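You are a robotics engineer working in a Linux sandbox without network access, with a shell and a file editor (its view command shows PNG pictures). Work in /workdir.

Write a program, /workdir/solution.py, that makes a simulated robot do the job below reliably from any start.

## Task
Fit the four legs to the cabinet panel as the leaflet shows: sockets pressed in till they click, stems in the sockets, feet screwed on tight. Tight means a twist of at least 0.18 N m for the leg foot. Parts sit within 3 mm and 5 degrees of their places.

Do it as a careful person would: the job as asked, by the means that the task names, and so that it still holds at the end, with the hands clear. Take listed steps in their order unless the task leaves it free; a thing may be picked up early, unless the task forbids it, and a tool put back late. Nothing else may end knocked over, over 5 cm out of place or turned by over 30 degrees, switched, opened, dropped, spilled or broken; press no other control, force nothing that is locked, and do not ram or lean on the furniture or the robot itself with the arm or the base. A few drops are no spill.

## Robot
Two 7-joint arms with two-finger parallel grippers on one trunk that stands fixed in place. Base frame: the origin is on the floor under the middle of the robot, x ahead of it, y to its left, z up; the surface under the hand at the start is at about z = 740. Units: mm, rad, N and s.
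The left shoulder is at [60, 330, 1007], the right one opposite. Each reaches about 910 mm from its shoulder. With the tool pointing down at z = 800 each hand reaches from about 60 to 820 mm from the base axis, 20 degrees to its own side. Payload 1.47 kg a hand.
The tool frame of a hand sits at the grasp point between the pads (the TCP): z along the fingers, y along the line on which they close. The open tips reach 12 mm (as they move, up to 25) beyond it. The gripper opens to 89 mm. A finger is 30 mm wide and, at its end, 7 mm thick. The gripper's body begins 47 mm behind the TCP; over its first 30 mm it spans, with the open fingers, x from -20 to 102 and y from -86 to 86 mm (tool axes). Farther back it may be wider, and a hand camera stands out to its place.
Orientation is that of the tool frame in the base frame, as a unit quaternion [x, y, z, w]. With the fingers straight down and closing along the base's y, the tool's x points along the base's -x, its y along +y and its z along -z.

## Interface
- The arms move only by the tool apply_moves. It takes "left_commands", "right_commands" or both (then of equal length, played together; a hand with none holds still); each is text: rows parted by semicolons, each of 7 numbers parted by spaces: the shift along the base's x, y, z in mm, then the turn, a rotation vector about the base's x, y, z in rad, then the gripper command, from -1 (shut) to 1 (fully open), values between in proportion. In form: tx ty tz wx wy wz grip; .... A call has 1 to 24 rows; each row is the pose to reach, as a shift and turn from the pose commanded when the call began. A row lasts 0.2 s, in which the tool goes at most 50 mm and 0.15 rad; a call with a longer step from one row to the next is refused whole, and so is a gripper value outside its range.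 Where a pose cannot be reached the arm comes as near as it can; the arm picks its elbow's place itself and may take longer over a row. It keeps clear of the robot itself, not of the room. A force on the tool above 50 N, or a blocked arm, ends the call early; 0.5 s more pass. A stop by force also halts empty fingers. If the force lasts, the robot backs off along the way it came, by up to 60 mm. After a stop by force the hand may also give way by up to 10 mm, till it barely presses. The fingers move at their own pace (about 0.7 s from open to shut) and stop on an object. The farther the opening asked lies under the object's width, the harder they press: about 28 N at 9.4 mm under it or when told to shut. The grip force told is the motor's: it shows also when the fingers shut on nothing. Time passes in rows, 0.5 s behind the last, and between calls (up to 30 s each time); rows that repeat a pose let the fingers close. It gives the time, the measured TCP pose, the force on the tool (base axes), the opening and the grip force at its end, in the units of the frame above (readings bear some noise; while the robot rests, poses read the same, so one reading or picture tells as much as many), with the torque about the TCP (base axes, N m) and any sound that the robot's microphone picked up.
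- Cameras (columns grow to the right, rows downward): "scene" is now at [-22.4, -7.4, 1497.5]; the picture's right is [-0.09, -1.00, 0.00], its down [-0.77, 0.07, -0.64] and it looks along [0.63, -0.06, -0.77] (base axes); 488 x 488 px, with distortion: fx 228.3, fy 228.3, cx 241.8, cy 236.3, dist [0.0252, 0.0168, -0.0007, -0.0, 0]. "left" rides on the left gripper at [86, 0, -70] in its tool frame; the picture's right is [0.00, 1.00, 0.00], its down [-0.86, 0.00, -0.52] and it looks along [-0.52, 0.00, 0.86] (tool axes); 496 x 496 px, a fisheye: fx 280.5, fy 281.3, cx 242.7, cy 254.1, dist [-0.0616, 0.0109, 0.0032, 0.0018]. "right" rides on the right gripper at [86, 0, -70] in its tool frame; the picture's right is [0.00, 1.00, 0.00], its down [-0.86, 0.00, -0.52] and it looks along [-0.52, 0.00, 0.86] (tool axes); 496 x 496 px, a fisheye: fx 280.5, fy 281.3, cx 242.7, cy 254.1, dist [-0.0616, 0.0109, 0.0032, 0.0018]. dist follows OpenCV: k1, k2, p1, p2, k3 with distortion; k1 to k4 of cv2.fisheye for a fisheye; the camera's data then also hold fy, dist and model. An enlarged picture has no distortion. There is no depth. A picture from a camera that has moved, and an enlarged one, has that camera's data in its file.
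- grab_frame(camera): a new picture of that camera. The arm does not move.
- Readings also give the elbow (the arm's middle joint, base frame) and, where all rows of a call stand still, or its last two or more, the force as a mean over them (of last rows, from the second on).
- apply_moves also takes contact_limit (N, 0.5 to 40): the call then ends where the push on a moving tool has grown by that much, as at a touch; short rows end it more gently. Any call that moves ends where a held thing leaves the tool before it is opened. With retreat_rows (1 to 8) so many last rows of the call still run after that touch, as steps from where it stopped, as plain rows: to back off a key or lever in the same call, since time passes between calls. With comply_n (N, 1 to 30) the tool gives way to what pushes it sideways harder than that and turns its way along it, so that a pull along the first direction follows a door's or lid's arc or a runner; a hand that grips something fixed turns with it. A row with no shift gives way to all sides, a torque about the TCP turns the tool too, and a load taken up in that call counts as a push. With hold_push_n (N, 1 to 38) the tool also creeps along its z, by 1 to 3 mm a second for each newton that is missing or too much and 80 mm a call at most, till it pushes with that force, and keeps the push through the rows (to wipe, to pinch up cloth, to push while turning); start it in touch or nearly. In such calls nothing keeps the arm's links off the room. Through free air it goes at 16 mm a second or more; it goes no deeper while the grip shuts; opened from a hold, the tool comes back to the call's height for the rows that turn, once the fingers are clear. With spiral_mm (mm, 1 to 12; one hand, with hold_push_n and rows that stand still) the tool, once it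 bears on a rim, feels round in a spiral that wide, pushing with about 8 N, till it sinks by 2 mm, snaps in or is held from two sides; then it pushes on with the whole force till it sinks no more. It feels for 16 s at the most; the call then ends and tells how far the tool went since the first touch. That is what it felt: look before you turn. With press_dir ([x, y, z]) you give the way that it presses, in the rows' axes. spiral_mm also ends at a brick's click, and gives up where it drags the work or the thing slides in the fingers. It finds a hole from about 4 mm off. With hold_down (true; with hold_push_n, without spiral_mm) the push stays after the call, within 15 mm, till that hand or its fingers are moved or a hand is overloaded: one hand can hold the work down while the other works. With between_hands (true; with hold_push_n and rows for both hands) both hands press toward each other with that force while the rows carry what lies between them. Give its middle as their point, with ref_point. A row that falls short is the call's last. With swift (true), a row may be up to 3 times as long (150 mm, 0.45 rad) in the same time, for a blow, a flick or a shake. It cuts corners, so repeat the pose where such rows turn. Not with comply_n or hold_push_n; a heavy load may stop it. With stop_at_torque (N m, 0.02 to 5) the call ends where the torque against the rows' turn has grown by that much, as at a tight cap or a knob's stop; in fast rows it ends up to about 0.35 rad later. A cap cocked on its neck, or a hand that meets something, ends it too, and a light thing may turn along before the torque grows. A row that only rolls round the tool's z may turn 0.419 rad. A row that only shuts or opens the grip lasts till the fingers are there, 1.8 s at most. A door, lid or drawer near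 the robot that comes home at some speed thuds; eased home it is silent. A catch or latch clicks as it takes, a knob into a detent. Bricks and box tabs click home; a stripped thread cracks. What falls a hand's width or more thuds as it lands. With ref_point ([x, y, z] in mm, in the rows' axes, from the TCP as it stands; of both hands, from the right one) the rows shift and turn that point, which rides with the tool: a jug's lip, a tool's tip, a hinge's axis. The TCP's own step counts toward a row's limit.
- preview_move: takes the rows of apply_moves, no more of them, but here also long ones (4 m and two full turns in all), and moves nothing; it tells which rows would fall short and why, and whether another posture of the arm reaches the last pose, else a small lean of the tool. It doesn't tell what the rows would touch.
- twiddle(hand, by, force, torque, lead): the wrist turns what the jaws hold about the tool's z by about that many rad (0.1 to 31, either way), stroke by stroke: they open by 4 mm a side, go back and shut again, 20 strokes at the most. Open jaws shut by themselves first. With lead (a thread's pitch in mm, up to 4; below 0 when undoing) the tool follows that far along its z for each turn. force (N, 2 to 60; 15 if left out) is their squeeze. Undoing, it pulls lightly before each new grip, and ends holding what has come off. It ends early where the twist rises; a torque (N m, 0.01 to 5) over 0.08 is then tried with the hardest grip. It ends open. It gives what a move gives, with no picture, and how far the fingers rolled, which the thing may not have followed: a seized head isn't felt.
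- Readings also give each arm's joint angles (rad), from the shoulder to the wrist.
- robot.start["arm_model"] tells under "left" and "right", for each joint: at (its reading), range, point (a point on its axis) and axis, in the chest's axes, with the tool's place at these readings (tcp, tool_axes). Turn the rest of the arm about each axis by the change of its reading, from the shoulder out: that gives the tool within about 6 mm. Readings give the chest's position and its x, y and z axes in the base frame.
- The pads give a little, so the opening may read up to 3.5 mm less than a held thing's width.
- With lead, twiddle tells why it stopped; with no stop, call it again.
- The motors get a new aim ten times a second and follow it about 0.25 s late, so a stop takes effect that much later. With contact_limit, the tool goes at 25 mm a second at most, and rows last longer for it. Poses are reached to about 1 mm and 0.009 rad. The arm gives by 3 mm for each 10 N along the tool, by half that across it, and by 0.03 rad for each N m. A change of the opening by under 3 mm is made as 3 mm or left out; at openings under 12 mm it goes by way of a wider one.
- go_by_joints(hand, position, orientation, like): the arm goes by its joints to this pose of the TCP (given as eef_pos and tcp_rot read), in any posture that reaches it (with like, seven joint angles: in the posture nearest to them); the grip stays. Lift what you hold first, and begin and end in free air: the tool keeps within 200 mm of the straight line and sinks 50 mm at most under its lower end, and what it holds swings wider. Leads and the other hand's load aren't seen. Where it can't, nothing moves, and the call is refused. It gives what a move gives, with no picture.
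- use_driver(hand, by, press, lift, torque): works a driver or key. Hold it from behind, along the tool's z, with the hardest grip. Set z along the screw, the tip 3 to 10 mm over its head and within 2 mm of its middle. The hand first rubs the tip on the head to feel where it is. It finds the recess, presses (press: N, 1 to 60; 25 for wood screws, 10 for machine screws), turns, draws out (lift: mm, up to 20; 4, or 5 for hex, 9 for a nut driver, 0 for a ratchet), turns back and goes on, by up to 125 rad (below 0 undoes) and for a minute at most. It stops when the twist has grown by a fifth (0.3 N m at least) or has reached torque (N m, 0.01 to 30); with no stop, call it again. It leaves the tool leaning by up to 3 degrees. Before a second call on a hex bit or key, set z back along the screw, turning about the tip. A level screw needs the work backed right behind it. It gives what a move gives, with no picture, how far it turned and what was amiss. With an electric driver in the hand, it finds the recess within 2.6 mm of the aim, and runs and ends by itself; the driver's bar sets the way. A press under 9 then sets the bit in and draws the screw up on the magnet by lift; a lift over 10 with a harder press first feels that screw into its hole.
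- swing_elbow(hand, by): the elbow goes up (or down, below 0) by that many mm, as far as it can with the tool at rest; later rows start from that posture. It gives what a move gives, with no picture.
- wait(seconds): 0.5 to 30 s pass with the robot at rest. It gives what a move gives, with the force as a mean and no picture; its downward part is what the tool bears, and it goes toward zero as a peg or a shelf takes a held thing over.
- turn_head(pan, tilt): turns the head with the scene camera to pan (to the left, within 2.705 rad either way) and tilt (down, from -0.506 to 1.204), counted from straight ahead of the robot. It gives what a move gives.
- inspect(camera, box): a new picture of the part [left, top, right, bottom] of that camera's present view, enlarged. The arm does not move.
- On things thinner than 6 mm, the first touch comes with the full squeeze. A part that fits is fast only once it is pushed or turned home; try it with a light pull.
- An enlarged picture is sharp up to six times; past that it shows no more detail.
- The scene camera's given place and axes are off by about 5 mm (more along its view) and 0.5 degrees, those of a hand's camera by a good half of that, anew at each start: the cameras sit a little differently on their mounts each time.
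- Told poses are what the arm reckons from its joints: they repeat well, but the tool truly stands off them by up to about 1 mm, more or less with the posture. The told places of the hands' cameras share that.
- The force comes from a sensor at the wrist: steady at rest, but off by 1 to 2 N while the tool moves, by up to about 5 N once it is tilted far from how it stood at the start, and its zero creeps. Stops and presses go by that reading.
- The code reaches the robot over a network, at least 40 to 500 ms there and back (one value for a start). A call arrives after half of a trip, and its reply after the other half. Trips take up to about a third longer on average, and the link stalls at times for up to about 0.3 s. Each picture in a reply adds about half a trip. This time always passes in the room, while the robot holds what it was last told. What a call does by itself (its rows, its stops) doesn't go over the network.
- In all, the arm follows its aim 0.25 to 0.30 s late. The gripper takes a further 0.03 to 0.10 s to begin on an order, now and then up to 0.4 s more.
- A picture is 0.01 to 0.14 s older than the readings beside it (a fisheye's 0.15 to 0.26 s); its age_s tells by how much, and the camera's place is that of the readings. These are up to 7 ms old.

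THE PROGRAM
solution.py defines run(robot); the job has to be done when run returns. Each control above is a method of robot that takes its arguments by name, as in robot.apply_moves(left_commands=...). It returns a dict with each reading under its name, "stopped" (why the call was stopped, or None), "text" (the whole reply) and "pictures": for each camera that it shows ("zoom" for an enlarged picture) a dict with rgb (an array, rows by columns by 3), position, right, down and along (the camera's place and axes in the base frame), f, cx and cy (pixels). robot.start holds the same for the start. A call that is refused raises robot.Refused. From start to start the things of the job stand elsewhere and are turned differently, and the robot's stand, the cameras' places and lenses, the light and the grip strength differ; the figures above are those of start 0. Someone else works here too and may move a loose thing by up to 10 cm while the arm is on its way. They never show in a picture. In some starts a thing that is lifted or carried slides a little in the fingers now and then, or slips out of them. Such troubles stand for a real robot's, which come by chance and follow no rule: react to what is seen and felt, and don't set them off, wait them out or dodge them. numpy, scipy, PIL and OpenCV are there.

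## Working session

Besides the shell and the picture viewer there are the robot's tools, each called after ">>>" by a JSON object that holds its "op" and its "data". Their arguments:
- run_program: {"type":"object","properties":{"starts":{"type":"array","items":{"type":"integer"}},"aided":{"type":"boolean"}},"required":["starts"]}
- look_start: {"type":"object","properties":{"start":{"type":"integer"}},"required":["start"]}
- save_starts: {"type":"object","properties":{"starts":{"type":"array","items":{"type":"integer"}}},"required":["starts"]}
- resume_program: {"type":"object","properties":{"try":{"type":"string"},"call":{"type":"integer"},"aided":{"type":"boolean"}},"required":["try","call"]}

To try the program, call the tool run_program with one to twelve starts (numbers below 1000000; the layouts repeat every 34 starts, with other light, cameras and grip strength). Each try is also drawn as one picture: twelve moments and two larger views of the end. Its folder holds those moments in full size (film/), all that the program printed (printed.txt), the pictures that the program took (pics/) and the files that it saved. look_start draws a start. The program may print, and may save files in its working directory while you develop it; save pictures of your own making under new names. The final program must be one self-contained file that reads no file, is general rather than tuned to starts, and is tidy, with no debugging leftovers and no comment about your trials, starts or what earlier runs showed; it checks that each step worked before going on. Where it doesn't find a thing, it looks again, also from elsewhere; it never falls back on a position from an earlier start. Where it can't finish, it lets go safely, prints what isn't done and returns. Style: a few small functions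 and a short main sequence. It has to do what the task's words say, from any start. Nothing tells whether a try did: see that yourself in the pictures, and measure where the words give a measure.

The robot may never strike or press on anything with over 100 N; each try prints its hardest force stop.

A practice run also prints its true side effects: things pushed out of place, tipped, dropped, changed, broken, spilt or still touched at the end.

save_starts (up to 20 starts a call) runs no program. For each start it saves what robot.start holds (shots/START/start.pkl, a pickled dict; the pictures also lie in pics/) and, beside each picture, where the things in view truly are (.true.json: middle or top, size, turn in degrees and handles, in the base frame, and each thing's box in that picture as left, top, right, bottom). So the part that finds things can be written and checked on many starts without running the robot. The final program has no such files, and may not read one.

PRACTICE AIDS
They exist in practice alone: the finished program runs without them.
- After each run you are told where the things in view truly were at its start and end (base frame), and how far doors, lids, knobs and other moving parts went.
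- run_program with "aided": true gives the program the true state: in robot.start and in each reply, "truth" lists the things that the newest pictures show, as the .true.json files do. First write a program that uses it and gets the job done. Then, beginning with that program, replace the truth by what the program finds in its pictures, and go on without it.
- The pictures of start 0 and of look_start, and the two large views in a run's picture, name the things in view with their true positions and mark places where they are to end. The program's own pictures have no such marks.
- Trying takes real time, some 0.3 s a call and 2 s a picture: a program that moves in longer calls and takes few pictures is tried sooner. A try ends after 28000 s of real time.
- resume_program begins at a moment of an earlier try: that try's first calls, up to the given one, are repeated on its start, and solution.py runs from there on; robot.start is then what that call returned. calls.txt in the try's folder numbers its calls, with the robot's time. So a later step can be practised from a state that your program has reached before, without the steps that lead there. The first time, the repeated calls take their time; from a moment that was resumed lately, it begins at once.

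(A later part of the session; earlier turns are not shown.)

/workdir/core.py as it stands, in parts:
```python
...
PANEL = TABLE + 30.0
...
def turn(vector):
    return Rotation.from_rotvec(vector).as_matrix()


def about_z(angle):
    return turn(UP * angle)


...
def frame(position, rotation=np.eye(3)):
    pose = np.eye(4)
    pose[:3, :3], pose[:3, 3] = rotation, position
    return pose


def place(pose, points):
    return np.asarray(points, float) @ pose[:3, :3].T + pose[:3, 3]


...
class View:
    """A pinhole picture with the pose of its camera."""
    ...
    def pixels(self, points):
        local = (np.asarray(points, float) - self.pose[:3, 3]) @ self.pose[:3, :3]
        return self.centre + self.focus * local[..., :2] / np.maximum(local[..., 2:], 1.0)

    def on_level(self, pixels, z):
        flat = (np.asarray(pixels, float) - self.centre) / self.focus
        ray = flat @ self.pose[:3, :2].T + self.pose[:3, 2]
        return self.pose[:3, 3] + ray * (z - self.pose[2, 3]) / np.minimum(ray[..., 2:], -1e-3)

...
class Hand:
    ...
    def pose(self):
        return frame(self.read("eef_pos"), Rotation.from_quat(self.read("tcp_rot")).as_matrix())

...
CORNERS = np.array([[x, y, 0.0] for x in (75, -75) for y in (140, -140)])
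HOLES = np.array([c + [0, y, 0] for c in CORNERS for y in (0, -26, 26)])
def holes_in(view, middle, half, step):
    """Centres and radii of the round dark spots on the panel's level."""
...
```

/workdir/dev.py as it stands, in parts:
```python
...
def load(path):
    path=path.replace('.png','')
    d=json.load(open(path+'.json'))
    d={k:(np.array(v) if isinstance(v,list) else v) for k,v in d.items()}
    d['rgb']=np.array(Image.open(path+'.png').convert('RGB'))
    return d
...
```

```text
leg stem r t 103.7 [756.6, -203.3, 904.9] ypr [-169.2  -11.6    2.1] q7 -0.384 F [-0.7, -0.1, -0.6] M [0.02, -0.12, 0.01] gap 88.9 0.1 stop None []
leg stem r t 106.5 [781.3, -328.6, 905.3] ypr [-180.   -15.9    0.1] q7 -0.405 F [-0.8, -0.2, -0.4] M [0.03, -0.14, 0.01] gap 88.9 0.0 stop None []
leg foot r t 112.3 [461.4, -200.6, 880.0] ypr [-52.3  -0.2  -0.2] q7 -1.798 F [0.1, 0.1, 0.1] M [-0.02, 0.01, 0.0] gap 88.9 0.0 stop None []
leg foot r t 116.4 [647.7, -269.8, 879.6] ypr [-124.1   -0.1   -0.1] q7 -1.295 F [-0.1, 0.4, 0.0] M [-0.07, -0.01, 0.0] gap 88.9 0.2 stop None []
leg foot r t 119.4 [563.8, -141.2, 880.6] ypr [-109.4   -0.     0.2] q7 -1.286 F [0.0, -0.1, 0.0] M [0.01, 0.0, 0.0] gap 88.9 0.0 stop None []
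leg foot r t 123.6 [431.9, -38.1, 879.5] ypr [-31.8  -0.    0.1] q7 -2.091 F [-0.1, 0.0, 0.1] M [-0.01, -0.01, 0.0] gap 88.9 0.0 stop None []
park r t 130.4 [200.1, -619.6, 1030.4] ypr [-126.1   -0.4   -0.2] q7 -1.227 F [-0.1, 0.1, 0.0] M [-0.03, -0.03, 0.0] gap 88.9 0.0 stop None []

start 7: the program ran to its end; ended at 155 s after 89 calls; force stops 0; side effects: none; picture: runs/008_start7/film.png
truly, at the start (base frame, mm): leg stem middle [430.0, -146.0, 790.0], turned 78.0 degrees; leg stem middle [490.0, -503.0, 790.0], turned -87.0 degrees; leg stem middle [668.0, -279.0, 790.0], turned 88.0 degrees; leg stem middle [810.0, -295.0, 790.0], turned 141.0 degrees; leg socket middle [654.0, 212.0, 757.0], turned -172.0 degrees; leg foot middle [452.0, -314.0, 755.0], turned -90.0 degrees; leg socket middle [552.0, 436.0, 757.0], turned -17.0 degrees; leg foot middle [673.0, -501.0, 755.0], turned -168.0 degrees; leg socket middle [709.0, 308.0, 757.0], turned -145.0 degrees; leg foot middle [781.0, -392.0, 755.0], turned 101.0 degrees; leg socket middle [535.0, 296.0, 757.0], turned 149.0 degrees; leg foot middle [546.0, -354.0, 755.0], turned -139.0 degrees
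truly, at the end (base frame, mm): leg stem middle [430.0, -146.0, 790.0], turned 78.0 degrees; leg stem middle [490.0, -503.0, 790.0], turned -87.0 degrees; leg stem middle [668.0, -279.0, 790.0], turned 88.0 degrees; leg stem middle [810.0, -295.0, 790.0], turned 141.0 degrees; leg socket middle [654.0, 212.0, 757.0], turned -172.0 degrees; leg foot middle [452.0, -314.0, 755.0], turned -90.0 degrees; leg socket middle [552.0, 436.0, 757.0], turned -17.0 degrees; leg foot middle [673.0, -501.0, 755.0], turned -168.0 degrees; leg socket middle [709.0, 308.0, 757.0], turned -145.0 degrees; leg foot middle [781.0, -392.0, 755.0], turned 101.0 degrees; leg socket middle [535.0, 296.0, 757.0], turned 149.0 degrees; leg foot middle [546.0, -354.0, 755.0], turned -139.0 degrees
t 60.8 [551.8, 435.7, 879.8] ypr [82.3  0.1  0.1] q7 -1.97 F [-0.2, 0.2, 0.2] M [-0.03, -0.03, 0.0] gap 88.8 0.1 stop None []
leg socket l t 65.2 [709.1, 307.7, 880.3] ypr [128.2  -0.1  -0.2] q7 -0.988 F [-0.2, 0.1, 0.3] M [-0.02, -0.03, -0.01] gap 88.8 0.1 stop None []
leg socket l t 70.1 [535.3, 296.6, 880.2] ypr [66.  -0.1  0.3] q7 -1.932 F [-0.1, 0.0, 0.2] M [0.0, -0.01, 0.0] gap 88.8 0.0 stop None []
park l t 77.1 [199.2, 620.3, 1029.9] ypr [125.7   0.2  -0. ] q7 -1.611 F [0.1, 0.2, 0.2] M [-0.04, 0.02, 0.0] gap 88.8 0.1 stop None []
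cal r t 83.7 [587.2, -196.4, 949.9] ypr [-45.5   0.3  -0. ] q7 -2.386 F [-0.1, 0.1, 0.0] M [-0.02, 0.0, -0.01] gap 88.8 0.1 stop None []
cal r t 88.8 [587.2, -196.7, 950.4] ypr [-125.7    0.1    0.1] q7 -1.124 F [0.0, 0.0, 0.0] M [0.0, 0.0, -0.01] gap 88.8 0.1 stop None []
cal r t 94.0 [587.0, -196.2, 949.5] ypr [154.3  -0.1   0.1] q7 0.145 F [0.3, 0.0, -0.1] M [0.0, 0.03, 0.0] gap 88.8 0.0 stop None []
cal r t 99.1 [587.0, -195.7, 949.7] ypr [74.1 -0.2 -0. ] q7 1.461 F [0.4, 0.1, -0.1] M [-0.03, 0.05, 0.01] gap 88.8 0.0 stop None []
cal r t 105.2 [587.0, -197.4, 880.6] ypr [-165.7    0.1   -0.1] q7 -0.557 F [0.2, 0.0, -0.2] M [-0.01, 0.03, 0.0] gap 88.8 0.0 stop None []
cal r t 111.4 [587.3, -195.9, 879.9] ypr [-46.1  -0.1  -0. ] q7 -2.449 F [0.4, 0.1, 0.0] M [-0.02, 0.05, 0.0] gap 88.8 0.0 stop None []
leg stem r t 117.0 [430.3, -145.4, 904.2] ypr [-43.4   0.2   0.2] q7 -1.716 F [0.4, 0.0, 0.1] M [0.0, 0.06, 0.0] gap 88.8 0.1 stop None []
leg stem r t 121.8 [489.6, -503.5, 904.8] ypr [-91.8  -0.2  -0.2] q7 -1.611 F [0.3, -0.1, 0.2] M [0.01, 0.04, 0.0] gap 88.8 0.0 stop None []
leg stem r t 126.1 [667.8, -278.8, 904.7] ypr [-125.3    0.    -0. ] q7 -0.527 F [0.3, -0.1, 0.0] M [0.01, 0.04, 0.01] gap 88.8 0.1 stop None []
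leg foot r t 130.6 [452.5, -313.9, 880.7] ypr [-67.6   0.2  -0.1] q7 -1.473 F [0.2, -0.1, -0.2] M [0.01, 0.03, 0.0] gap 88.8 0.0 stop None []
leg foot r t 135.7 [673.0, -500.7, 879.8] ypr [-145.6   -0.2   -0.3] q7 -0.562 F [0.2, 0.1, -0.4] M [-0.01, 0.03, -0.01] gap 88.8 0.0 stop None []
leg foot r t 140.2 [780.8, -392.3, 880.5] ypr [174.7 -15.8  -1.2] q7 0.293 F [0.6, -0.6, -0.6] M [0.09, 0.06, 0.01] gap 88.8 0.0 stop None []
leg foot r t 146.5 [545.6, -354.1, 880.1] ypr [-72.6   0.    0.3] q7 -1.492 F [0.5, 0.1, -0.1] M [-0.01, 0.06, -0.01] gap 88.8 0.0 stop None []
park r t 154.3 [201.5, -619.9, 1030.3] ypr [-126.     0.1    0.1] q7 -1.21 F [0.4, 0.0, 0.1] M [0.01, 0.06, 0.0] gap 88.8 0.2 stop None []

start 9: the program ran to its end; ended at 148 s after 92 calls; force stops 0; side effects: none; picture: runs/008_start9/film.png
truly, at the start (base frame, mm): leg stem middle [635.0, -180.0, 790.0], turned 102.0 degrees; leg stem middle [685.0, -381.0, 790.0], turned 60.0 degrees; leg stem middle [858.0, -185.0, 790.0], turned -118.0 degrees; leg stem middle [454.0, -377.0, 790.0], turned -70.0 degrees; leg socket middle [468.0, 414.0, 757.0], turned 60.0 degrees; leg foot middle [455.0, 91.0, 755.0], turned -163.0 degrees; leg socket middle [662.0, 564.0, 757.0], turned 68.0 degrees; leg foot middle [752.0, -169.0, 755.0], turned 177.0 degrees; leg socket middle [452.0, 235.0, 758.0], turned -145.0 degrees; leg foot middle [479.0, -198.0, 755.0], turned 117.0 degrees; leg socket middle [603.0, 417.0, 757.0], turned 78.0 degrees; leg foot middle [767.0, -361.0, 755.0], turned -76.0 degrees
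truly, at the end (base frame, mm): leg stem middle [635.0, -180.0, 790.0], turned 102.0 degrees; leg stem middle [685.0, -381.0, 790.0], turned 60.0 degrees; leg stem middle [858.0, -185.0, 790.0], turned -118.0 degrees; leg stem middle [454.0, -377.0, 790.0], turned -70.0 degrees; leg socket middle [468.0, 414.0, 757.0], turned 60.0 degrees; leg foot middle [455.0, 91.0, 755.0], turned -163.0 degrees; leg socket middle [662.0, 564.0, 757.0], turned 68.0 degrees; leg foot middle [752.0, -169.0, 755.0], turned 177.0 degrees; leg socket middle [452.0, 235.0, 758.0], turned -145.0 degrees; leg foot middle [479.0, -198.0, 755.0], turned 117.0 degrees; leg socket middle [603.0, 417.0, 757.0], turned 78.0 degrees; leg foot middle [767.0, -361.0, 755.0], turned -76.0 degrees
451.7, 236.0, 880.0] ypr [56.8 -0.3  0. ] q7 -1.897 F [0.0, 0.0, -0.1] M [0.0, 0.01, 0.0] gap 88.8 0.1 stop None []
leg socket l t 61.1 [603.2, 417.1, 880.2] ypr [138.7   0.1   0. ] q7 -1.009 F [-0.1, 0.0, 0.0] M [-0.01, -0.02, 0.0] gap 88.8 0.1 stop None []
park l t 67.3 [201.5, 619.6, 1030.2] ypr [125.5  -0.1  -0.1] q7 -1.553 F [0.1, -0.1, -0.2] M [0.0, 0.01, 0.01] gap 88.8 0.0 stop None []
cal r t 74.3 [577.0, -34.4, 950.9] ypr [-30.5  -0.3  -0.2] q7 -2.292 F [0.0, 0.0, 0.0] M [0.0, 0.0, 0.0] gap 88.8 0.1 stop None []
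cal r t 79.5 [576.8, -34.1, 949.6] ypr [-109.8   -0.3    0. ] q7 -0.998 F [0.0, 0.0, 0.2] M [0.0, -0.01, 0.01] gap 88.8 0.0 stop None []
cal r t 83.8 [576.9, -34.5, 949.5] ypr [169.6  -0.1  -0. ] q7 0.307 F [0.2, -0.1, -0.1] M [0.02, 0.03, 0.0] gap 88.8 0.1 stop None []
cal r t 88.0 [577.0, -34.2, 950.9] ypr [89.8 -0.3 -0.2] q7 1.614 F [-0.2, -0.4, 0.2] M [0.06, -0.03, 0.01] gap 88.8 0.0 stop None []
cal r t 93.5 [576.2, -33.9, 879.4] ypr [-150.5    0.1   -0.5] q7 -0.382 F [0.1, 0.3, 0.4] M [-0.05, 0.01, 0.0] gap 88.8 0.1 stop None []
cal r t 98.8 [577.3, -34.6, 879.9] ypr [-30.3   0.1  -0.2] q7 -2.321 F [0.3, 0.2, 0.0] M [-0.03, 0.05, 0.01] gap 88.8 0.1 stop None []
leg stem r t 104.7 [634.9, -179.8, 904.6] ypr [-115.2    0.1   -0.1] q7 -1.208 F [-0.1, 0.6, -0.3] M [-0.1, -0.01, 0.0] gap 88.8 0.1 stop None []
leg stem r t 108.0 [684.9, -380.8, 904.7] ypr [-134.7   -0.6    0.1] q7 -1.215 F [-0.3, 0.0, 0.0] M [0.0, -0.04, 0.0] gap 88.8 0.1 stop None []
leg stem r t 112.1 [858.3, -185.5, 904.8] ypr [-167.1  -36.5    7.8] q7 -0.489 F [-0.1, 0.9, 0.0] M [-0.13, -0.03, -0.09] gap 88.8 0.1 stop None []
leg stem r t 117.6 [454.3, -377.1, 905.4] ypr [-76.9   0.2   0.1] q7 -1.595 F [-0.1, 0.3, -0.3] M [-0.06, -0.02, 0.0] gap 88.8 0.0 stop None []
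leg foot r t 122.7 [455.0, 90.8, 880.6] ypr [-23.2  -0.1  -0. ] q7 -2.175 F [-0.3, -0.1, -0.3] M [0.0, -0.06, 0.0] gap 88.8 0.0 stop None []
leg foot r t 128.8 [752.3, -169.3, 880.1] ypr [-166.4  -12.5    3.1] q7 -0.415 F [0.4, 0.7, -0.2] M [-0.12, 0.05, -0.03] gap 88.8 0.1 stop None []
leg foot r t 134.3 [479.1, -197.6, 880.0] ypr [-52.6  -0.3  -0.3] q7 -1.962 F [-0.2, 0.0, -0.2] M [-0.01, -0.03, -0.01] gap 88.8 0.0 stop None []
leg foot r t 140.5 [766.5, -360.6, 879.9] ypr [177.4 -12.1  -0.4] q7 -0.421 F [0.1, 0.1, -0.2] M [-0.03, 0.01, 0.0] gap 88.8 0.0 stop None []
park r t 148.1 [199.3, -620.2, 1029.5] ypr [-126.    0.   -0.] q7 -2.3 F [-0.1, 0.0, -0.1] M [-0.02, -0.02, 0.0] gap 88.8 0.0 stop None []

start 10: the program ran to its end; ended at 130 s after 90 calls; force stops 0; side effects: none; picture: runs/008_start10/film.png
truly, at the start (base frame, mm): leg stem middle [823.0, -19.0, 790.0], turned 14.0 degrees; leg stem middle [625.0, -54.0, 790.0], turned 113.0 degrees; leg stem middle [632.0, -137.0, 790.0], turned -41.0 degrees; leg stem middle [774.0, -209.0, 790.0], turned -162.0 degrees; leg socket middle [443.0, 446.0, 757.0], turned 114.0 degrees; leg foot middle [434.0, 10.0, 755.0], turned 79.0 degrees; leg socket middle [450.0, 595.0, 757.0], turned 141.0 degrees; leg foot middle [530.0, -65.0, 755.0], turned -10.0 degrees; leg socket middle [579.0, 547.0, 757.0], turned -129.0 degrees; leg foot middle [585.0, -217.0, 755.0], turned -115.0 degrees; leg socket middle [618.0, 655.0, 757.0], turned -176.0 degrees; leg foot middle [446.0, 227.0, 755.0], turned 68.0 degrees
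truly, at the end (base frame, mm): leg stem middle [823.0, -19.0, 790.0], turned 14.0 degrees; leg stem middle [625.0, -54.0, 790.0], turned 113.0 degrees; leg stem middle [632.0, -137.0, 790.0], turned -41.0 degrees; leg stem middle [774.0, -209.0, 790.0], turned -162.0 degrees; leg socket middle [443.0, 446.0, 757.0], turned 114.0 degrees; leg foot middle [434.0, 10.0, 755.0], turned 79.0 degrees; leg socket middle [450.0, 595.0, 757.0], turned 141.0 degrees; leg foot middle [530.0, -65.0, 755.0], turned -10.0 degrees; leg socket middle [579.0, 547.0, 757.0], turned -129.0 degrees; leg foot middle [585.0, -217.0, 755.0], turned -115.0 degrees; leg socket middle [618.0, 655.0, 757.0], turned -176.0 degrees; leg foot middle [446.0, 227.0, 755.0], turned 68.0 degrees
leg socket l t 47.5 [450.1, 595.2, 880.1] ypr [104.4  -0.1   0.1] q7 -2.018 F [-0.2, 0.3, -0.4] M [-0.05, -0.03, 0.0] gap 88.8 0.1 stop None []
leg socket l t 51.1 [579.1, 547.5, 879.8] ypr [152.5   0.4  -0. ] q7 -1.119 F [0.0, 0.2, -0.6] M [-0.03, 0.0, 0.0] gap 88.8 0.1 stop None []
leg socket l t 53.9 [617.5, 654.8, 880.3] ypr [160.5  -0.1  -0.2] q7 -1.122 F [0.1, 0.2, -0.3] M [-0.03, 0.02, 0.01] gap 88.8 0.1 stop None []
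park l t 60.1 [200.0, 619.7, 1030.3] ypr [125.8  -0.1  -0.1] q7 -1.436 F [0.0, 0.4, -0.7] M [-0.05, -0.01, 0.0] gap 88.8 0.0 stop None []
cal r t 66.8 [574.0, 99.0, 950.2] ypr [-20.2   0.   -0.1] q7 -2.014 F [0.0, -0.5, 0.1] M [0.07, 0.01, 0.0] gap 88.8 0.2 stop None []
cal r t 71.0 [574.4, 99.5, 950.0] ypr [-100.1   -0.1   -0.1] q7 -0.684 F [0.2, -0.4, 0.0] M [0.05, 0.03, 0.01] gap 88.8 0.1 stop None []
cal r t 75.2 [574.5, 98.5, 949.7] ypr [180.   0.  -0.] q7 0.644 F [0.1, -0.1, 0.1] M [0.01, 0.01, 0.01] gap 88.8 0.0 stop None []
cal r t 79.4 [573.6, 99.6, 950.5] ypr [99.8  0.1  0.1] q7 1.983 F [0.0, 0.0, 0.1] M [-0.01, 0.01, 0.0] gap 88.8 0.0 stop None []
cal r t 84.6 [574.6, 98.8, 880.0] ypr [-140.4   -0.2    0.1] q7 -0.014 F [0.1, -0.3, 0.1] M [0.04, 0.02, 0.01] gap 88.8 0.0 stop None []
cal r t 89.8 [574.0, 99.0, 880.2] ypr [-20.   -0.    0.1] q7 -1.97 F [0.1, -0.4, 0.1] M [0.05, 0.01, 0.0] gap 88.8 0.0 stop None []
leg stem r t 95.5 [625.2, -53.6, 904.5] ypr [-104.1    0.4    0.1] q7 -0.855 F [0.0, -0.2, 0.3] M [0.03, 0.0, 0.0] gap 88.8 0.0 stop None []
leg stem r t 98.2 [631.3, -137.4, 905.2] ypr [-111.1    0.1   -0.1] q7 -0.874 F [0.1, -0.1, 0.1] M [0.01, 0.02, 0.0] gap 88.8 0.1 stop None []
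leg stem r t 102.4 [774.7, -208.5, 905.3] ypr [-170.1  -15.8    2.8] q7 -0.073 F [-0.4, -0.1, 0.1] M [0.01, -0.05, 0.0] gap 88.8 0.0 stop None []
leg foot r t 109.3 [433.8, 9.5, 879.3] ypr [-27.5  -0.3   0.3] q7 -1.847 F [0.1, -0.2, 0.1] M [0.02, 0.01, 0.0] gap 88.8 0.1 stop None []
leg foot r t 112.1 [530.0, -64.9, 880.3] ypr [-40.7   0.2   0.2] q7 -1.862 F [0.0, -0.3, 0.3] M [0.04, 0.0, 0.0] gap 88.8 0.1 stop None []
leg foot r t 116.5 [584.9, -216.9, 879.7] ypr [-117.7    0.3    0.1] q7 -0.885 F [0.0, -0.2, 0.2] M [0.03, 0.01, -0.01] gap 88.8 0.0 stop None []
leg foot r t 121.5 [445.7, 226.9, 880.3] ypr [-15.1  -0.2  -0. ] q7 -1.784 F [0.0, -0.2, 0.2] M [0.03, 0.0, 0.01] gap 88.8 0.0 stop None []
park r t 130.1 [201.0, -620.3, 1030.2] ypr [-126.     0.1   -0.1] q7 -1.679 F [-0.1, 0.1, 0.1] M [-0.03, -0.01, 0.0] gap 88.8 0.1 stop None []

start 11: the program ran to its end; ended at 146 s after 93 calls; force stops 0; side effects: none; picture: runs/008_start11/film.png
truly, at the start (base frame, mm): leg stem middle [553.0, -391.0, 790.0], turned 73.0 degrees; leg stem middle [550.0, -485.0, 790.0], turned -96.0 degrees; leg stem middle [895.0, -390.0, 790.0], turned 176.0 degrees; leg stem middle [752.0, -290.0, 790.0], turned -130.0 degrees; leg socket middle [476.0, 240.0, 757.0], turned -170.0 degrees; leg foot middle [417.0, -186.0, 755.0], turned -69.0 degrees; leg socket middle [543.0, 500.0, 757.0], turned -21.0 degrees; leg foot middle [615.0, -305.0, 755.0], turned 28.0 degrees; leg socket middle [569.0, 297.0, 757.0], turned -1.0 degrees; leg foot middle [729.0, -400.0, 755.0], turned -89.0 degrees; leg socket middle [666.0, 297.0, 757.0], turned 99.0 degrees; leg foot middle [467.0, -303.0, 755.0], turned 67.0 degrees
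truly, at the end (base frame, mm): leg stem middle [553.0, -391.0, 790.0], turned 73.0 degrees; leg stem middle [550.0, -485.0, 790.0], turned -96.0 degrees; leg stem middle [895.0, -390.0, 790.0], turned 176.0 degrees; leg stem middle [752.0, -290.0, 790.0], turned -130.0 degrees; leg socket middle [476.0, 240.0, 757.0], turned -170.0 degrees; leg foot middle [417.0, -186.0, 755.0], turned -69.0 degrees; leg socket middle [543.0, 500.0, 757.0], turned -21.0 degrees; leg foot middle [615.0, -305.0, 755.0], turned 28.0 degrees; leg socket middle [569.0, 297.0, 757.0], turned -1.0 degrees; leg foot middle [729.0, -400.0, 755.0], turned -89.0 degrees; leg socket middle [666.0, 297.0, 757.0], turned 99.0 degrees; leg foot middle [467.0, -303.0, 755.0], turned 67.0 degrees
80.0] ypr [126.3  -0.2  -0.1] q7 -0.956 F [0.0, -0.2, -0.1] M [0.03, 0.01, 0.01] gap 89.0 0.1 stop None []
leg socket l t 63.4 [666.1, 297.2, 879.8] ypr [127.1  -0.1  -0.2] q7 -0.99 F [-0.1, -0.2, 0.1] M [0.03, -0.02, 0.0] gap 89.0 0.0 stop None []
park l t 70.2 [200.6, 619.7, 1029.8] ypr [125.9   0.   -0.3] q7 -1.534 F [-0.1, -0.1, 0.0] M [0.01, -0.02, 0.01] gap 89.0 0.1 stop None []
cal r t 77.0 [578.8, -135.2, 950.4] ypr [-39.6   0.   -0. ] q7 -2.107 F [0.1, -0.3, -0.1] M [0.04, 0.01, 0.0] gap 89.0 0.1 stop None []
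cal r t 82.3 [579.0, -134.8, 950.1] ypr [-119.1   -0.1   -0.1] q7 -0.747 F [-0.1, -0.3, -0.1] M [0.05, -0.03, 0.0] gap 89.0 0.0 stop None []
cal r t 86.8 [579.5, -134.5, 949.1] ypr [160.5  -0.2  -0. ] q7 0.625 F [-0.1, -0.2, 0.1] M [0.03, -0.02, 0.0] gap 89.0 0.0 stop None []
cal r t 91.4 [579.3, -135.0, 949.9] ypr [80.6 -0.1 -0.1] q7 1.969 F [0.1, -0.3, 0.2] M [0.04, 0.0, 0.01] gap 89.0 0.1 stop None []
cal r t 96.9 [579.2, -134.4, 880.5] ypr [-159.9   -0.1   -0.3] q7 -0.061 F [0.0, -0.3, 0.1] M [0.05, -0.01, 0.0] gap 89.0 0.1 stop None []
cal r t 102.5 [578.8, -134.6, 880.1] ypr [-39.   -0.2  -0.2] q7 -2.068 F [0.0, -0.2, 0.0] M [0.03, -0.01, 0.0] gap 89.0 0.0 stop None []
leg stem r t 107.5 [553.0, -391.5, 905.1] ypr [-76.9   0.    0.2] q7 -1.941 F [-0.1, 0.0, -0.2] M [0.0, -0.02, 0.0] gap 89.0 0.1 stop None []
leg stem r t 110.5 [550.1, -485.2, 905.0] ypr [-87.9  -0.   -0.3] q7 -1.962 F [-0.2, -0.1, -0.1] M [0.01, -0.03, 0.01] gap 89.0 0.0 stop None []
leg stem r t 116.4 [895.1, -389.4, 904.9] ypr [174.4 -43.2  -4. ] q7 -0.29 F [-0.7, 2.0, -1.1] M [-0.2, -0.17, -0.2] gap 89.0 0.0 stop None []
leg stem r t 120.2 [752.0, -290.3, 904.8] ypr [-176.8   -8.     0.5] q7 -0.171 F [-0.2, 0.0, -0.3] M [0.0, -0.04, 0.0] gap 89.0 0.1 stop None []
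leg foot r t 126.1 [417.3, -186.3, 880.0] ypr [-48.    0.1   0. ] q7 -1.897 F [-0.1, -0.2, -0.1] M [0.03, -0.03, 0.0] gap 89.0 0.1 stop None []
leg foot r t 130.9 [615.1, -304.4, 880.1] ypr [-127.3    0.1   -0.1] q7 -0.997 F [-0.1, -0.3, -0.1] M [0.05, -0.03, 0.0] gap 89.0 0.1 stop None []
leg foot r t 134.2 [728.3, -400.2, 880.0] ypr [-136.1    0.1   -0.1] q7 -1.007 F [-0.2, -0.2, 0.1] M [0.03, -0.03, 0.0] gap 89.0 0.1 stop None []
leg foot r t 138.6 [467.1, -303.1, 879.7] ypr [-66.4  -0.1   0.1] q7 -1.895 F [0.1, -0.1, -0.1] M [0.02, 0.0, 0.0] gap 89.0 0.1 stop None []
park r t 145.5 [200.7, -620.7, 1029.9] ypr [-125.9    0.5   -0. ] q7 -1.59 F [0.1, -0.2, 0.0] M [0.03, 0.0, 0.0] gap 89.0 0.1 stop None []

start 15: the program ran to its end; ended at 157 s after 93 calls; force stops 0; side effects: none; picture: runs/008_start15/film.png
truly, at the start (base frame, mm): leg stem middle [519.0, -286.0, 790.0], turned -59.0 degrees; leg stem middle [457.0, -274.0, 790.0], turned 161.0 degrees; leg stem middle [524.0, -148.0, 790.0], turned 72.0 degrees; leg stem middle [591.0, -172.0, 790.0], turned 22.0 degrees; leg socket middle [443.0, 227.0, 757.0], turned -137.0 degrees; leg foot middle [431.0, -17.0, 755.0], turned 75.0 degrees; leg socket middle [552.0, 457.0, 757.0], turned -36.0 degrees; leg foot middle [832.0, -142.0, 755.0], turned -29.0 degrees; leg socket middle [651.0, 572.0, 757.0], turned -14.0 degrees; leg foot middle [720.0, -192.0, 755.0], turned -57.0 degrees; leg socket middle [666.0, 444.0, 757.0], turned -169.0 degrees; leg foot middle [445.0, -155.0, 755.0], turned -130.0 degrees
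truly, at the end (base frame, mm): leg stem middle [519.0, -286.0, 790.0], turned -59.0 degrees; leg stem middle [457.0, -274.0, 790.0], turned 161.0 degrees; leg stem middle [524.0, -148.0, 790.0], turned 72.0 degrees; leg stem middle [591.0, -172.0, 790.0], turned 22.0 degrees; leg socket middle [443.0, 227.0, 757.0], turned -137.0 degrees; leg foot middle [431.0, -17.0, 755.0], turned 75.0 degrees; leg socket middle [552.0, 457.0, 757.0], turned -36.0 degrees; leg foot middle [832.0, -142.0, 755.0], turned -29.0 degrees; leg socket middle [651.0, 572.0, 757.0], turned -14.0 degrees; leg foot middle [720.0, -192.0, 755.0], turned -57.0 degrees; leg socket middle [666.0, 444.0, 757.0], turned -169.0 degrees; leg foot middle [445.0, -155.0, 755.0], turned -130.0 degrees
ocket l t 60.9 [651.2, 571.1, 879.6] ypr [152.    0.3  -0.2] q7 -1.066 F [-0.2, -0.1, -0.1] M [0.0, -0.03, 0.0] gap 88.8 0.1 stop None []
leg socket l t 64.4 [665.4, 444.3, 880.7] ypr [140.8  -0.3   0.1] q7 -1.049 F [-0.3, -0.1, -0.2] M [0.0, -0.05, -0.01] gap 88.8 0.0 stop None []
park l t 71.5 [201.3, 619.6, 1030.5] ypr [126.    0.3   0.2] q7 -1.504 F [0.2, -0.3, 0.0] M [0.02, 0.02, 0.0] gap 88.8 0.0 stop None []
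cal r t 79.3 [586.0, 17.4, 950.4] ypr [-26.6  -0.1   0.1] q7 -2.201 F [0.4, 0.0, 0.6] M [0.0, 0.06, 0.0] gap 88.8 0.2 stop None []
cal r t 84.9 [585.3, 18.2, 949.8] ypr [-106.4    0.1    0.1] q7 -0.883 F [0.0, -0.1, 0.2] M [0.0, -0.01, 0.0] gap 88.8 0.1 stop None []
cal r t 89.8 [585.1, 18.5, 949.9] ypr [173.7   0.2   0. ] q7 0.436 F [0.1, 0.0, 0.1] M [0.01, 0.01, 0.0] gap 88.8 0.2 stop None []
cal r t 94.7 [585.5, 17.5, 950.3] ypr [93.3 -0.1 -0.2] q7 1.751 F [0.1, 0.1, 0.3] M [-0.01, 0.01, 0.0] gap 88.8 0.0 stop None []
cal r t 100.6 [585.5, 17.7, 880.0] ypr [-146.4    0.1   -0. ] q7 -0.248 F [0.6, 0.1, 0.5] M [-0.01, 0.08, 0.0] gap 88.8 0.1 stop None []
cal r t 106.5 [585.7, 18.2, 880.1] ypr [-26.6  -0.1  -0. ] q7 -2.203 F [0.2, 0.1, 0.0] M [-0.01, 0.04, 0.0] gap 88.8 0.1 stop None []
leg stem r t 112.2 [519.2, -285.9, 904.9] ypr [-64.5   0.1   0.2] q7 -1.953 F [0.3, 0.3, -0.1] M [-0.04, 0.05, 0.0] gap 88.8 0.0 stop None []
leg stem r t 115.5 [457.3, -274.0, 905.0] ypr [-62.3   0.   -0.3] q7 -1.831 F [0.7, 0.1, 0.4] M [-0.02, 0.11, 0.01] gap 88.8 0.1 stop None []
leg stem r t 119.7 [523.9, -148.7, 904.5] ypr [-48.4  -0.    0.1] q7 -1.981 F [0.8, -0.4, -0.1] M [0.06, 0.12, 0.01] gap 88.8 0.1 stop None []
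leg stem r t 125.0 [590.8, -170.3, 904.6] ypr [-113.1    0.2    0. ] q7 -1.037 F [0.5, 0.5, 0.0] M [-0.08, 0.07, 0.0] gap 88.8 0.1 stop None []
leg foot r t 130.8 [430.8, -17.6, 881.0] ypr [-30.1  -0.2   0.2] q7 -1.955 F [0.7, -0.1, 0.4] M [0.02, 0.1, 0.0] gap 88.8 0.1 stop None []
leg foot r t 138.8 [832.0, -142.7, 879.3] ypr [-163.4  -32.5    9.3] q7 -0.374 F [1.1, -0.6, 0.0] M [0.07, 0.14, 0.08] gap 88.8 0.0 stop None []
leg foot r t 143.7 [720.6, -192.1, 880.1] ypr [-118.5   -0.3   -0.3] q7 -1.035 F [0.7, 0.3, -0.2] M [-0.05, 0.12, 0.01] gap 88.8 0.1 stop None []
leg foot r t 148.4 [444.8, -155.2, 879.8] ypr [-45.4   0.3  -0.1] q7 -1.911 F [0.6, 0.1, 0.2] M [-0.01, 0.1, 0.01] gap 88.8 0.1 stop None []
park r t 156.5 [200.8, -619.1, 1030.5] ypr [-126.3    0.3   -0.3] q7 -1.449 F [0.7, 0.3, -0.2] M [-0.05, 0.1, 0.0] gap 88.8 0.1 stop None []

start 16: the program ran to its end; ended at 162 s after 89 calls; force stops 0; side effects: none; picture: runs/008_start16/film.png
truly, at the start (base frame, mm): leg stem middle [857.0, -300.0, 790.0], turned 178.0 degrees; leg stem middle [726.0, -334.0, 790.0], turned 92.0 degrees; leg stem middle [451.0, -311.0, 790.0], turned 126.0 degrees; leg stem middle [798.0, -319.0, 790.0], turned 1.0 degrees; leg socket middle [569.0, 301.0, 757.0], turned 130.0 degrees; leg foot middle [442.0, -197.0, 755.0], turned 63.0 degrees; leg socket middle [721.0, 430.0, 757.0], turned -169.0 degrees; leg foot middle [469.0, -457.0, 755.0], turned 172.0 degrees; leg socket middle [714.0, 241.0, 757.0], turned -54.0 degrees; leg foot middle [549.0, -379.0, 755.0], turned -62.0 degrees; leg socket middle [486.0, 221.0, 757.0], turned -86.0 degrees; leg foot middle [771.0, -448.0, 755.0], turned 156.0 degrees
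truly, at the end (base frame, mm): leg stem middle [857.0, -300.0, 790.0], turned 178.0 degrees; leg stem middle [726.0, -334.0, 790.0], turned 92.0 degrees; leg stem middle [451.0, -311.0, 790.0], turned 126.0 degrees; leg stem middle [798.0, -319.0, 790.0], turned 1.0 degrees; leg socket middle [569.0, 301.0, 757.0], turned 130.0 degrees; leg foot middle [442.0, -197.0, 755.0], turned 63.0 degrees; leg socket middle [721.0, 430.0, 757.0], turned -169.0 degrees; leg foot middle [469.0, -457.0, 755.0], turned 172.0 degrees; leg socket middle [714.0, 241.0, 757.0], turned -54.0 degrees; leg foot middle [549.0, -379.0, 755.0], turned -62.0 degrees; leg socket middle [486.0, 221.0, 757.0], turned -86.0 degrees; leg foot middle [771.0, -448.0, 755.0], turned 156.0 degrees
429.6, 880.1] ypr [138.8   0.1   0.4] q7 -1.009 F [0.0, -0.1, -0.3] M [0.02, 0.0, -0.01] gap 88.8 0.2 stop None []
leg socket l t 66.0 [713.6, 241.3, 879.6] ypr [122.5  -0.1  -0.1] q7 -0.995 F [0.1, 0.0, -0.1] M [0.01, 0.03, 0.0] gap 88.8 0.1 stop None []
leg socket l t 71.0 [486.5, 221.4, 879.9] ypr [55.3  0.2 -0.1] q7 -1.934 F [0.2, -0.1, -0.1] M [0.02, 0.03, 0.0] gap 88.8 0.0 stop None []
park l t 78.5 [199.8, 620.0, 1029.8] ypr [126.   -0.3  -0. ] q7 -1.576 F [0.6, -0.5, 0.0] M [0.08, 0.08, 0.0] gap 88.8 0.1 stop None []
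cal r t 85.2 [582.1, -190.4, 950.0] ypr [-45.   0.  -0.] q7 -2.265 F [-0.2, -0.2, -0.2] M [0.03, -0.04, 0.0] gap 88.8 0.0 stop None []
cal r t 90.4 [582.3, -190.2, 950.2] ypr [-125.    -0.2    0.2] q7 -0.958 F [0.1, 0.0, -0.3] M [0.0, 0.01, 0.0] gap 88.8 0.0 stop None []
cal r t 95.6 [581.6, -190.2, 949.6] ypr [155.   -0.1   0.1] q7 0.297 F [-0.1, -0.1, -0.4] M [0.01, -0.02, 0.0] gap 88.8 0.1 stop None []
cal r t 100.8 [581.9, -190.9, 949.7] ypr [75.  -0.1  0.2] q7 1.555 F [-0.3, -0.1, -0.6] M [0.01, -0.05, 0.0] gap 88.8 0.1 stop None []
cal r t 107.0 [582.1, -189.6, 880.3] ypr [-165.2   -0.1   -0.2] q7 -0.387 F [0.0, 0.0, -0.4] M [0.0, 0.0, 0.0] gap 88.8 0.0 stop None []
cal r t 113.3 [581.9, -190.0, 880.4] ypr [-45.    0.1  -0.1] q7 -2.295 F [0.4, -0.2, -0.4] M [0.02, 0.05, -0.01] gap 88.8 0.1 stop None []
leg stem r t 120.3 [725.8, -334.2, 904.9] ypr [-130.2    0.1   -0. ] q7 -1.154 F [0.0, 0.1, -0.6] M [-0.01, -0.01, 0.0] gap 88.8 0.0 stop None []
leg stem r t 125.1 [451.4, -311.2, 905.4] ypr [-67.3   0.1   0.2] q7 -1.67 F [0.0, -0.2, -0.5] M [0.03, -0.01, 0.0] gap 88.8 0.1 stop None []
leg stem r t 131.6 [798.0, -319.1, 904.5] ypr [-179.   -19.2    0.4] q7 -0.38 F [-0.2, 0.1, -0.2] M [-0.01, -0.05, 0.0] gap 88.8 0.0 stop None []
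leg foot r t 138.4 [442.1, -196.5, 880.4] ypr [-51.    0.    0.3] q7 -1.794 F [0.0, 0.0, -0.6] M [0.01, -0.01, -0.01] gap 88.8 0.2 stop None []
leg foot r t 142.8 [468.7, -457.3, 879.6] ypr [-86.8   0.2  -0. ] q7 -1.859 F [0.1, 0.1, -0.3] M [-0.02, 0.01, 0.0] gap 88.8 0.0 stop None []
leg foot r t 146.7 [548.8, -378.6, 879.9] ypr [-76.1  -0.3  -0.1] q7 -2.178 F [-0.2, 0.0, -0.4] M [0.0, -0.04, 0.0] gap 88.8 0.1 stop None []
leg foot r t 153.2 [771.0, -448.2, 880.4] ypr [170.7 -14.9  -2.2] q7 -0.435 F [0.2, 0.1, -0.5] M [-0.01, -0.01, -0.01] gap 88.8 0.0 stop None []
park r t 162.0 [201.3, -619.5, 1029.8] ypr [-126.     0.1   -0.1] q7 -2.297 F [-0.1, 0.0, -0.5] M [0.0, -0.02, 0.0] gap 88.8 0.0 stop None []

start 19: the program ran to its end; ended at 138 s after 91 calls; force stops 0; side effects: none; picture: runs/008_start19/film.png
truly, at the start (base frame, mm): leg stem middle [464.0, 241.0, 790.0], turned 2.0 degrees; leg stem middle [575.0, -23.0, 790.0], turned 1.0 degrees; leg stem middle [835.0, 25.0, 790.0], turned -26.0 degrees; leg stem middle [826.0, -107.0, 790.0], turned 129.0 degrees; leg socket middle [472.0, 524.0, 757.0], turned 155.0 degrees; leg foot middle [462.0, -74.0, 755.0], turned 85.0 degrees; leg socket middle [475.0, 620.0, 757.0], turned -149.0 degrees; leg foot middle [594.0, -222.0, 755.0], turned -106.0 degrees; leg socket middle [719.0, 546.0, 757.0], turned 21.0 degrees; leg foot middle [570.0, -118.0, 755.0], turned -99.0 degrees; leg socket middle [610.0, 572.0, 757.0], turned 132.0 degrees; leg foot middle [439.0, 129.0, 755.0], turned -63.0 degrees
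truly, at the end (base frame, mm): leg stem middle [464.0, 241.0, 790.0], turned 2.0 degrees; leg stem middle [575.0, -23.0, 790.0], turned 1.0 degrees; leg stem middle [835.0, 25.0, 790.0], turned -26.0 degrees; leg stem middle [826.0, -107.0, 790.0], turned 129.0 degrees; leg socket middle [472.0, 524.0, 757.0], turned 155.0 degrees; leg foot middle [462.0, -74.0, 755.0], turned 85.0 degrees; leg socket middle [475.0, 620.0, 757.0], turned -149.0 degrees; leg foot middle [594.0, -222.0, 755.0], turned -106.0 degrees; leg socket middle [719.0, 546.0, 757.0], turned 21.0 degrees; leg foot middle [570.0, -118.0, 755.0], turned -99.0 degrees; leg socket middle [610.0, 572.0, 757.0], turned 132.0 degrees; leg foot middle [439.0, 129.0, 755.0], turned -63.0 degrees
9.4] ypr [105.   -0.2   0. ] q7 -2.176 F [0.4, -0.1, 0.0] M [0.0, 0.07, 0.01] gap 89.0 0.1 stop None []
leg socket l t 55.5 [718.3, 545.7, 879.8] ypr [-161.5   -7.9    2.7] q7 -0.36 F [0.1, -0.3, 0.3] M [0.04, 0.03, 0.01] gap 89.0 0.1 stop None []
leg socket l t 59.2 [610.9, 572.8, 880.0] ypr [153.8  -0.2  -0.1] q7 -1.232 F [0.5, -0.3, -0.3] M [0.03, 0.09, 0.01] gap 89.0 0.1 stop None []
park l t 65.9 [200.8, 620.0, 1030.2] ypr [126.1  -0.3  -0. ] q7 -1.267 F [0.1, -0.3, 0.0] M [0.03, 0.02, 0.01] gap 89.0 0.1 stop None []
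cal r t 72.7 [581.5, 119.7, 950.1] ypr [-19.2   0.   -0.2] q7 -2.025 F [-0.1, 0.2, 0.0] M [-0.03, -0.03, 0.0] gap 89.0 0.1 stop None []
cal r t 77.8 [581.1, 120.8, 948.9] ypr [-99.   -0.2   0.1] q7 -0.677 F [0.0, 0.1, -0.2] M [-0.02, 0.0, 0.0] gap 89.0 0.0 stop None []
cal r t 82.2 [581.5, 120.3, 950.6] ypr [-179.4   -0.2    0.1] q7 0.674 F [0.0, 0.2, -0.1] M [-0.02, 0.0, 0.0] gap 89.0 0.0 stop None []
cal r t 86.5 [581.9, 120.2, 949.7] ypr [101.1   0.1   0.2] q7 2.014 F [-0.2, 0.3, -0.1] M [-0.04, -0.02, -0.01] gap 89.0 0.0 stop None []
cal r t 91.8 [581.6, 120.2, 880.6] ypr [-139.5    0.    -0. ] q7 0.023 F [-0.1, 0.4, 0.1] M [-0.06, -0.01, 0.01] gap 89.0 0.0 stop None []
cal r t 97.1 [581.9, 121.3, 878.9] ypr [-19.1  -0.    0.1] q7 -1.976 F [-0.1, 0.2, 0.1] M [-0.03, -0.01, 0.0] gap 89.0 0.1 stop None []
leg stem r t 103.3 [464.2, 240.9, 905.1] ypr [-124.6   -5.8    8.1] q7 0.037 F [0.0, 0.5, -0.1] M [-0.06, 0.01, -0.01] gap 89.0 0.1 stop None []
leg stem r t 106.8 [575.2, -23.0, 905.2] ypr [-99.4   0.2   0. ] q7 -0.826 F [0.1, 0.2, 0.0] M [-0.02, 0.02, -0.01] gap 89.0 0.1 stop None []
leg stem r t 111.5 [825.8, -107.2, 904.9] ypr [-160.5  -33.    10.9] q7 -0.073 F [-0.1, 0.9, -0.1] M [-0.1, -0.02, -0.07] gap 89.0 0.0 stop None []
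leg foot r t 118.7 [462.0, -73.8, 880.0] ypr [-37.6  -0.3   0.1] q7 -1.873 F [-0.1, 0.1, 0.0] M [-0.01, -0.01, -0.01] gap 89.0 0.1 stop None []
leg foot r t 123.0 [594.2, -221.9, 879.9] ypr [-118.5    0.2    0.4] q7 -0.873 F [0.0, 0.4, 0.1] M [-0.07, 0.0, 0.0] gap 89.0 0.0 stop None []
leg foot r t 126.0 [569.4, -118.0, 879.8] ypr [-107.7    0.3   -0.2] q7 -0.833 F [-0.2, 0.2, 0.0] M [-0.02, -0.03, 0.0] gap 89.0 0.0 stop None []
leg foot r t 130.6 [439.4, 129.0, 880.6] ypr [-19.6  -0.2   0.1] q7 -1.749 F [-0.1, 0.2, 0.0] M [-0.04, -0.02, 0.0] gap 89.0 0.0 stop None []
park r t 138.4 [200.9, -620.1, 1029.8] ypr [-125.9    0.3   -0.2] q7 -1.747 F [-0.1, 0.4, 0.2] M [-0.06, -0.02, 0.0] gap 89.0 0.1 stop None []
```

```bash
cd /workdir; cat > dat.py <<'EOF'
import pickle, glob, numpy as np
from PIL import Image
np.set_printoptions(precision=2, suppress=True, linewidth=200)
STARTS=[0,2,4,5,7,9,10,11,15,16,19]
def data(s): return pickle.load(open(f'runs/00{7 if s==0 else 8}_start{s}/data.pkl','rb'))
def save(n,im): Image.fromarray(np.clip(im,0,255).astype(np.uint8)).save(n)
EOF
cat > t4.py <<'EOF'
from core import *
from dat import *
def view(d,err=np.eye(4)): return View(d['image'].astype(np.float32),d['pose']@err,d['focus'],d['centre'])
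def err_of(p): return frame(p[:3],turn(p[3:6]))
def calib(views,C,free_layout=False):
    obs=[]
    for v in views:
        H=holes_in(v,C,(150,220),0.35)
        px=v.pixels(np.c_[H[:,:2],np.full(len(H),PANEL)])
        big=H[:,2]>7
        M=C+HOLES
        # shift by the big holes
        dd=H[big][:,None,:2]-(C+CORNERS)[None,:,:2]; k=np.linalg.norm(dd,axis=2).argmin(1); sh=np.median(dd[np.arange(len(k)),k],0)
        D=np.linalg.norm(H[:,None,:2]-sh-M[None,:,:2],axis=2); ok=D.min(1)<6
        obs.append((v,px[ok],D.argmin(1)[ok],H[ok]))
    def res(p,prior=True):
        E=err_of(p); lay=HOLES.copy()
        if free_layout: lay=np.array([np.array([x*(75+p[9]),y*(140+p[10])+k*(26+p[11]),0]) for x in (1,-1) for y in (1,-1) for k in (0,-1,1)])
        M=place(frame(C+[p[6],p[7],0],about_z(p[8])),lay)
        r=[(View(None,v.pose@E,v.focus,v.centre).on_level(px,PANEL)-M[i])[:,:2].ravel() for v,px,i,_ in obs]
        return np.concatenate(r+([p[:3]/20,p[3:6]/0.05] if prior else []))
    s=least_squares(res,np.zeros(12 if free_layout else 9),loss='soft_l1',f_scale=0.3,x_scale='jac')
    return s.x,res(s.x,False),obs
if __name__=='__main__':
  out={}
  for s in STARTS:
    d=data(s); C=d['C']
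    for h in ('left','right'):
        V=[view(x) for x in d[h]]
        p,r,obs=calib(V,C)
        p2,r2,_=calib([V[i] for i in (0,2,3,4)],C)
        p3,r3,_=calib(V,C,True)
        out[s,h]=err_of(p); out[s,h,'panel']=frame(C+[p[6],p[7],0],about_z(p[8]))
        print(s,h[0],'t',p[:3],'r',np.degrees(p[3:6]),'panel',(C[:2]+p[6:8]),'%.2f'%np.degrees(p[8]),'rms %.2f'%r.std(),[len(o[1]) for o in obs],'d4',(p2-p)[:3],np.degrees(p2-p)[3:6],'lay',p3[9:])
  pickle.dump(out,open('tmp/cal.pkl','wb'))
EOF
python3 t4.py
```

```text
0 l t [ 0.08  0.54 -1.17] r [0.48 0.14 0.06] panel [615.33 -49.5 ] 0.13 rms 0.11 [6, 6, 6, 6, 6, 5] d4 [-0.3  -0.19 -0.04] [-0.04  0.07 -0.01] lay [-0.05 -8.84 -0.  ]
0 r t [ 0.94 -0.24  1.97] r [-0.14  0.05  0.1 ] panel [614.41 -48.62] 0.20 rms 0.13 [6, 6, 6, 6, 6, 5] d4 [ 0.02  0.06 -0.02] [-0.   -0.02  0.04] lay [-0.37 -2.5  -0.13]
2 l t [0.79 2.66 2.7 ] r [ 0.   -0.5  -0.13] panel [613.53 -50.14] -0.36 rms 0.15 [6, 6, 6, 6, 6, 5] d4 [ 0.65  0.63 -0.01] [ 0.12 -0.13 -0.08] lay [-0.06 -0.24 -0.03]
2 r t [1.07 0.65 3.84] r [0.37 0.06 0.2 ] panel [616.16 -50.39] -0.35 rms 0.13 [6, 6, 6, 6, 6, 5] d4 [ 0.04 -0.21 -0.11] [-0.04  0.07 -0.27] lay [ 0.   -1.6  -0.01]
4 l t [ 1.59  2.26 -2.86] r [ 0.11 -0.16 -0.11] panel [615.72  50.07] 0.36 rms 0.14 [6, 6, 6, 6, 6, 6] d4 [-0.33 -0.72 -0.13] [-0.14  0.08 -0.06] lay [  0.24 -13.16   0.1 ]
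4 r t [-2.46 -0.85 -0.29] r [0.3 0.2 0.2] panel [615.52  50.54] -0.13 rms 0.15 [6, 6, 6, 6, 6, 6] d4 [ 0.22 -0.37 -0.13] [-0.08 -0.07  0.07] lay [-0.06 -7.3  -0.02]
5 l t [2.14 1.51 2.76] r [ 0.23  0.06 -0.18] panel [616.15 150.5 ] 0.19 rms 0.09 [6, 6, 6, 6, 6, 5] d4 [ 0.34 -0.01  0.04] [ 0.01 -0.1   0.13] lay [0.31 9.8  0.1 ]
5 r t [-0.97 -0.29  2.66] r [0.07 0.02 0.01] panel [614.75 150.07] 0.03 rms 0.09 [6, 6, 6, 6, 6, 6] d4 [ 0.37 -0.37 -0.09] [-0.08 -0.08 -0.03] lay [-0.1   4.94 -0.03]
7 l t [-0.67  0.57 -2.21] r [ 0.    0.41 -0.1 ] panel [614.65 -50.01] 0.28 rms 0.12 [6, 6, 6, 6, 6, 6] d4 [-0.27 -0.15 -0.09] [-0.04 -0.01  0.25] lay [ -0.2  -17.65  -0.06]
7 r t [-2.17 -0.76 -0.78] r [-0.13 -0.32  0.01] panel [615.38 -50.02] -0.33 rms 0.13 [6, 6, 6, 6, 6, 6] d4 [-0.1  -0.19 -0.  ] [-0.02 -0.    0.07] lay [0.27 2.24 0.1 ]
9 l t [ 0.02  4.18 -0.25] r [-0.03  0.07 -0.13] panel [615.56 100.56] 0.18 rms 0.13 [6, 6, 6, 6, 6, 5] d4 [-0.25 -0.06  0.02] [-0.02  0.04 -0.02] lay [0.05 0.6  0.03]
9 r t [-1.16  0.17  3.46] r [-0.05  0.4  -0.02] panel [614.22 100.36] 0.34 rms 0.09 [6, 6, 6, 6, 6, 6] d4 [ 0.56 -0.17 -0.07] [-0.03 -0.18  0.18] lay [-0.   -0.27 -0.  ]
10 l t [-0.2   0.28 -0.88] r [ 0.04 -0.02  0.2 ] panel [614.86 249.36] -0.07 rms 0.07 [6, 6, 6, 6, 6, 6] d4 [-0.1   0.04  0.04] [ 0.01  0.06 -0.14] lay [0.09 8.81 0.03]
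10 r t [ 0.91 -3.68 -2.51] r [-0.26  0.01  0.14] panel [615.52 250.71] -0.18 rms 0.12 [6, 6, 6, 6, 6, 6] d4 [-0.63  0.51  0.05] [0.1  0.12 0.06] lay [ -0.19 -10.04  -0.06]
11 l t [-2.08  0.07  2.2 ] r [0.09 0.07 0.06] panel [614.95   0.25] -0.00 rms 0.07 [6, 6, 6, 6, 6, 6] d4 [ 0.07 -0.06 -0.07] [-0.01 -0.02  0.04] lay [ -0.21 -35.98  -0.06]
11 r t [-1.45 -3.37  0.5 ] r [ 0.21 -0.02  0.04] panel [615.21  -1.43] 0.01 rms 0.05 [6, 6, 6, 6, 6, 6] d4 [-0.09  0.21  0.03] [0.04 0.01 0.03] lay [ 0.04 17.1   0.03]
15 l t [-0.63 -0.35 -9.97] r [ 0.05 -0.04  0.36] panel [613.72 150.88] -0.08 rms 0.14 [6, 6, 6, 6, 6, 6] d4 [-0.81 -0.84 -0.02] [-0.17  0.21 -0.1 ] lay [ -0.12 -17.22  -0.03]
15 r t [1.93 4.9  4.96] r [-0.41  0.36  0.15] panel [615.17 152.21] -0.12 rms 0.19 [6, 6, 6, 6, 6, 6] d4 [-0.57 -0.22 -0.04] [-0.04  0.04  0.24] lay [-0.18 12.1  -0.07]
16 l t [-1.39  5.89 -0.04] r [ 0.08  0.29 -0.01] panel [615.44 -50.36] 0.14 rms 0.09 [6, 6, 6, 6, 6, 6] d4 [ 0.58  0.21 -0.02] [ 0.04 -0.13  0.04] lay [0.11 3.9  0.03]
16 r t [0.22 2.1  1.07] r [ 0.03 -0.1  -0.17] panel [614.01 -48.07] 0.46 rms 0.07 [6, 6, 6, 6, 6, 6] d4 [ 0.09 -0.07  0.05] [-0.01 -0.04  0.06] lay [  0.03 -14.12   0.02]
19 l t [-1.    0.7   0.09] r [ 0.03  0.07 -0.23] panel [615.45 251.61] 0.29 rms 0.15 [6, 6, 6, 6, 6, 6] d4 [-0.05 -0.56 -0.11] [-0.11 -0.04  0.21] lay [-0.54 -2.24 -0.19]
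19 r t [-0.59  1.56 -2.34] r [-0.3  -0.02 -0.12] panel [614.84 250.43] 0.21 rms 0.12 [6, 6, 6, 6, 6, 6] d4 [-0.06 -0.02 -0.01] [ 0.01 -0.01  0.09] lay [-0.17 -0.85 -0.05]
```

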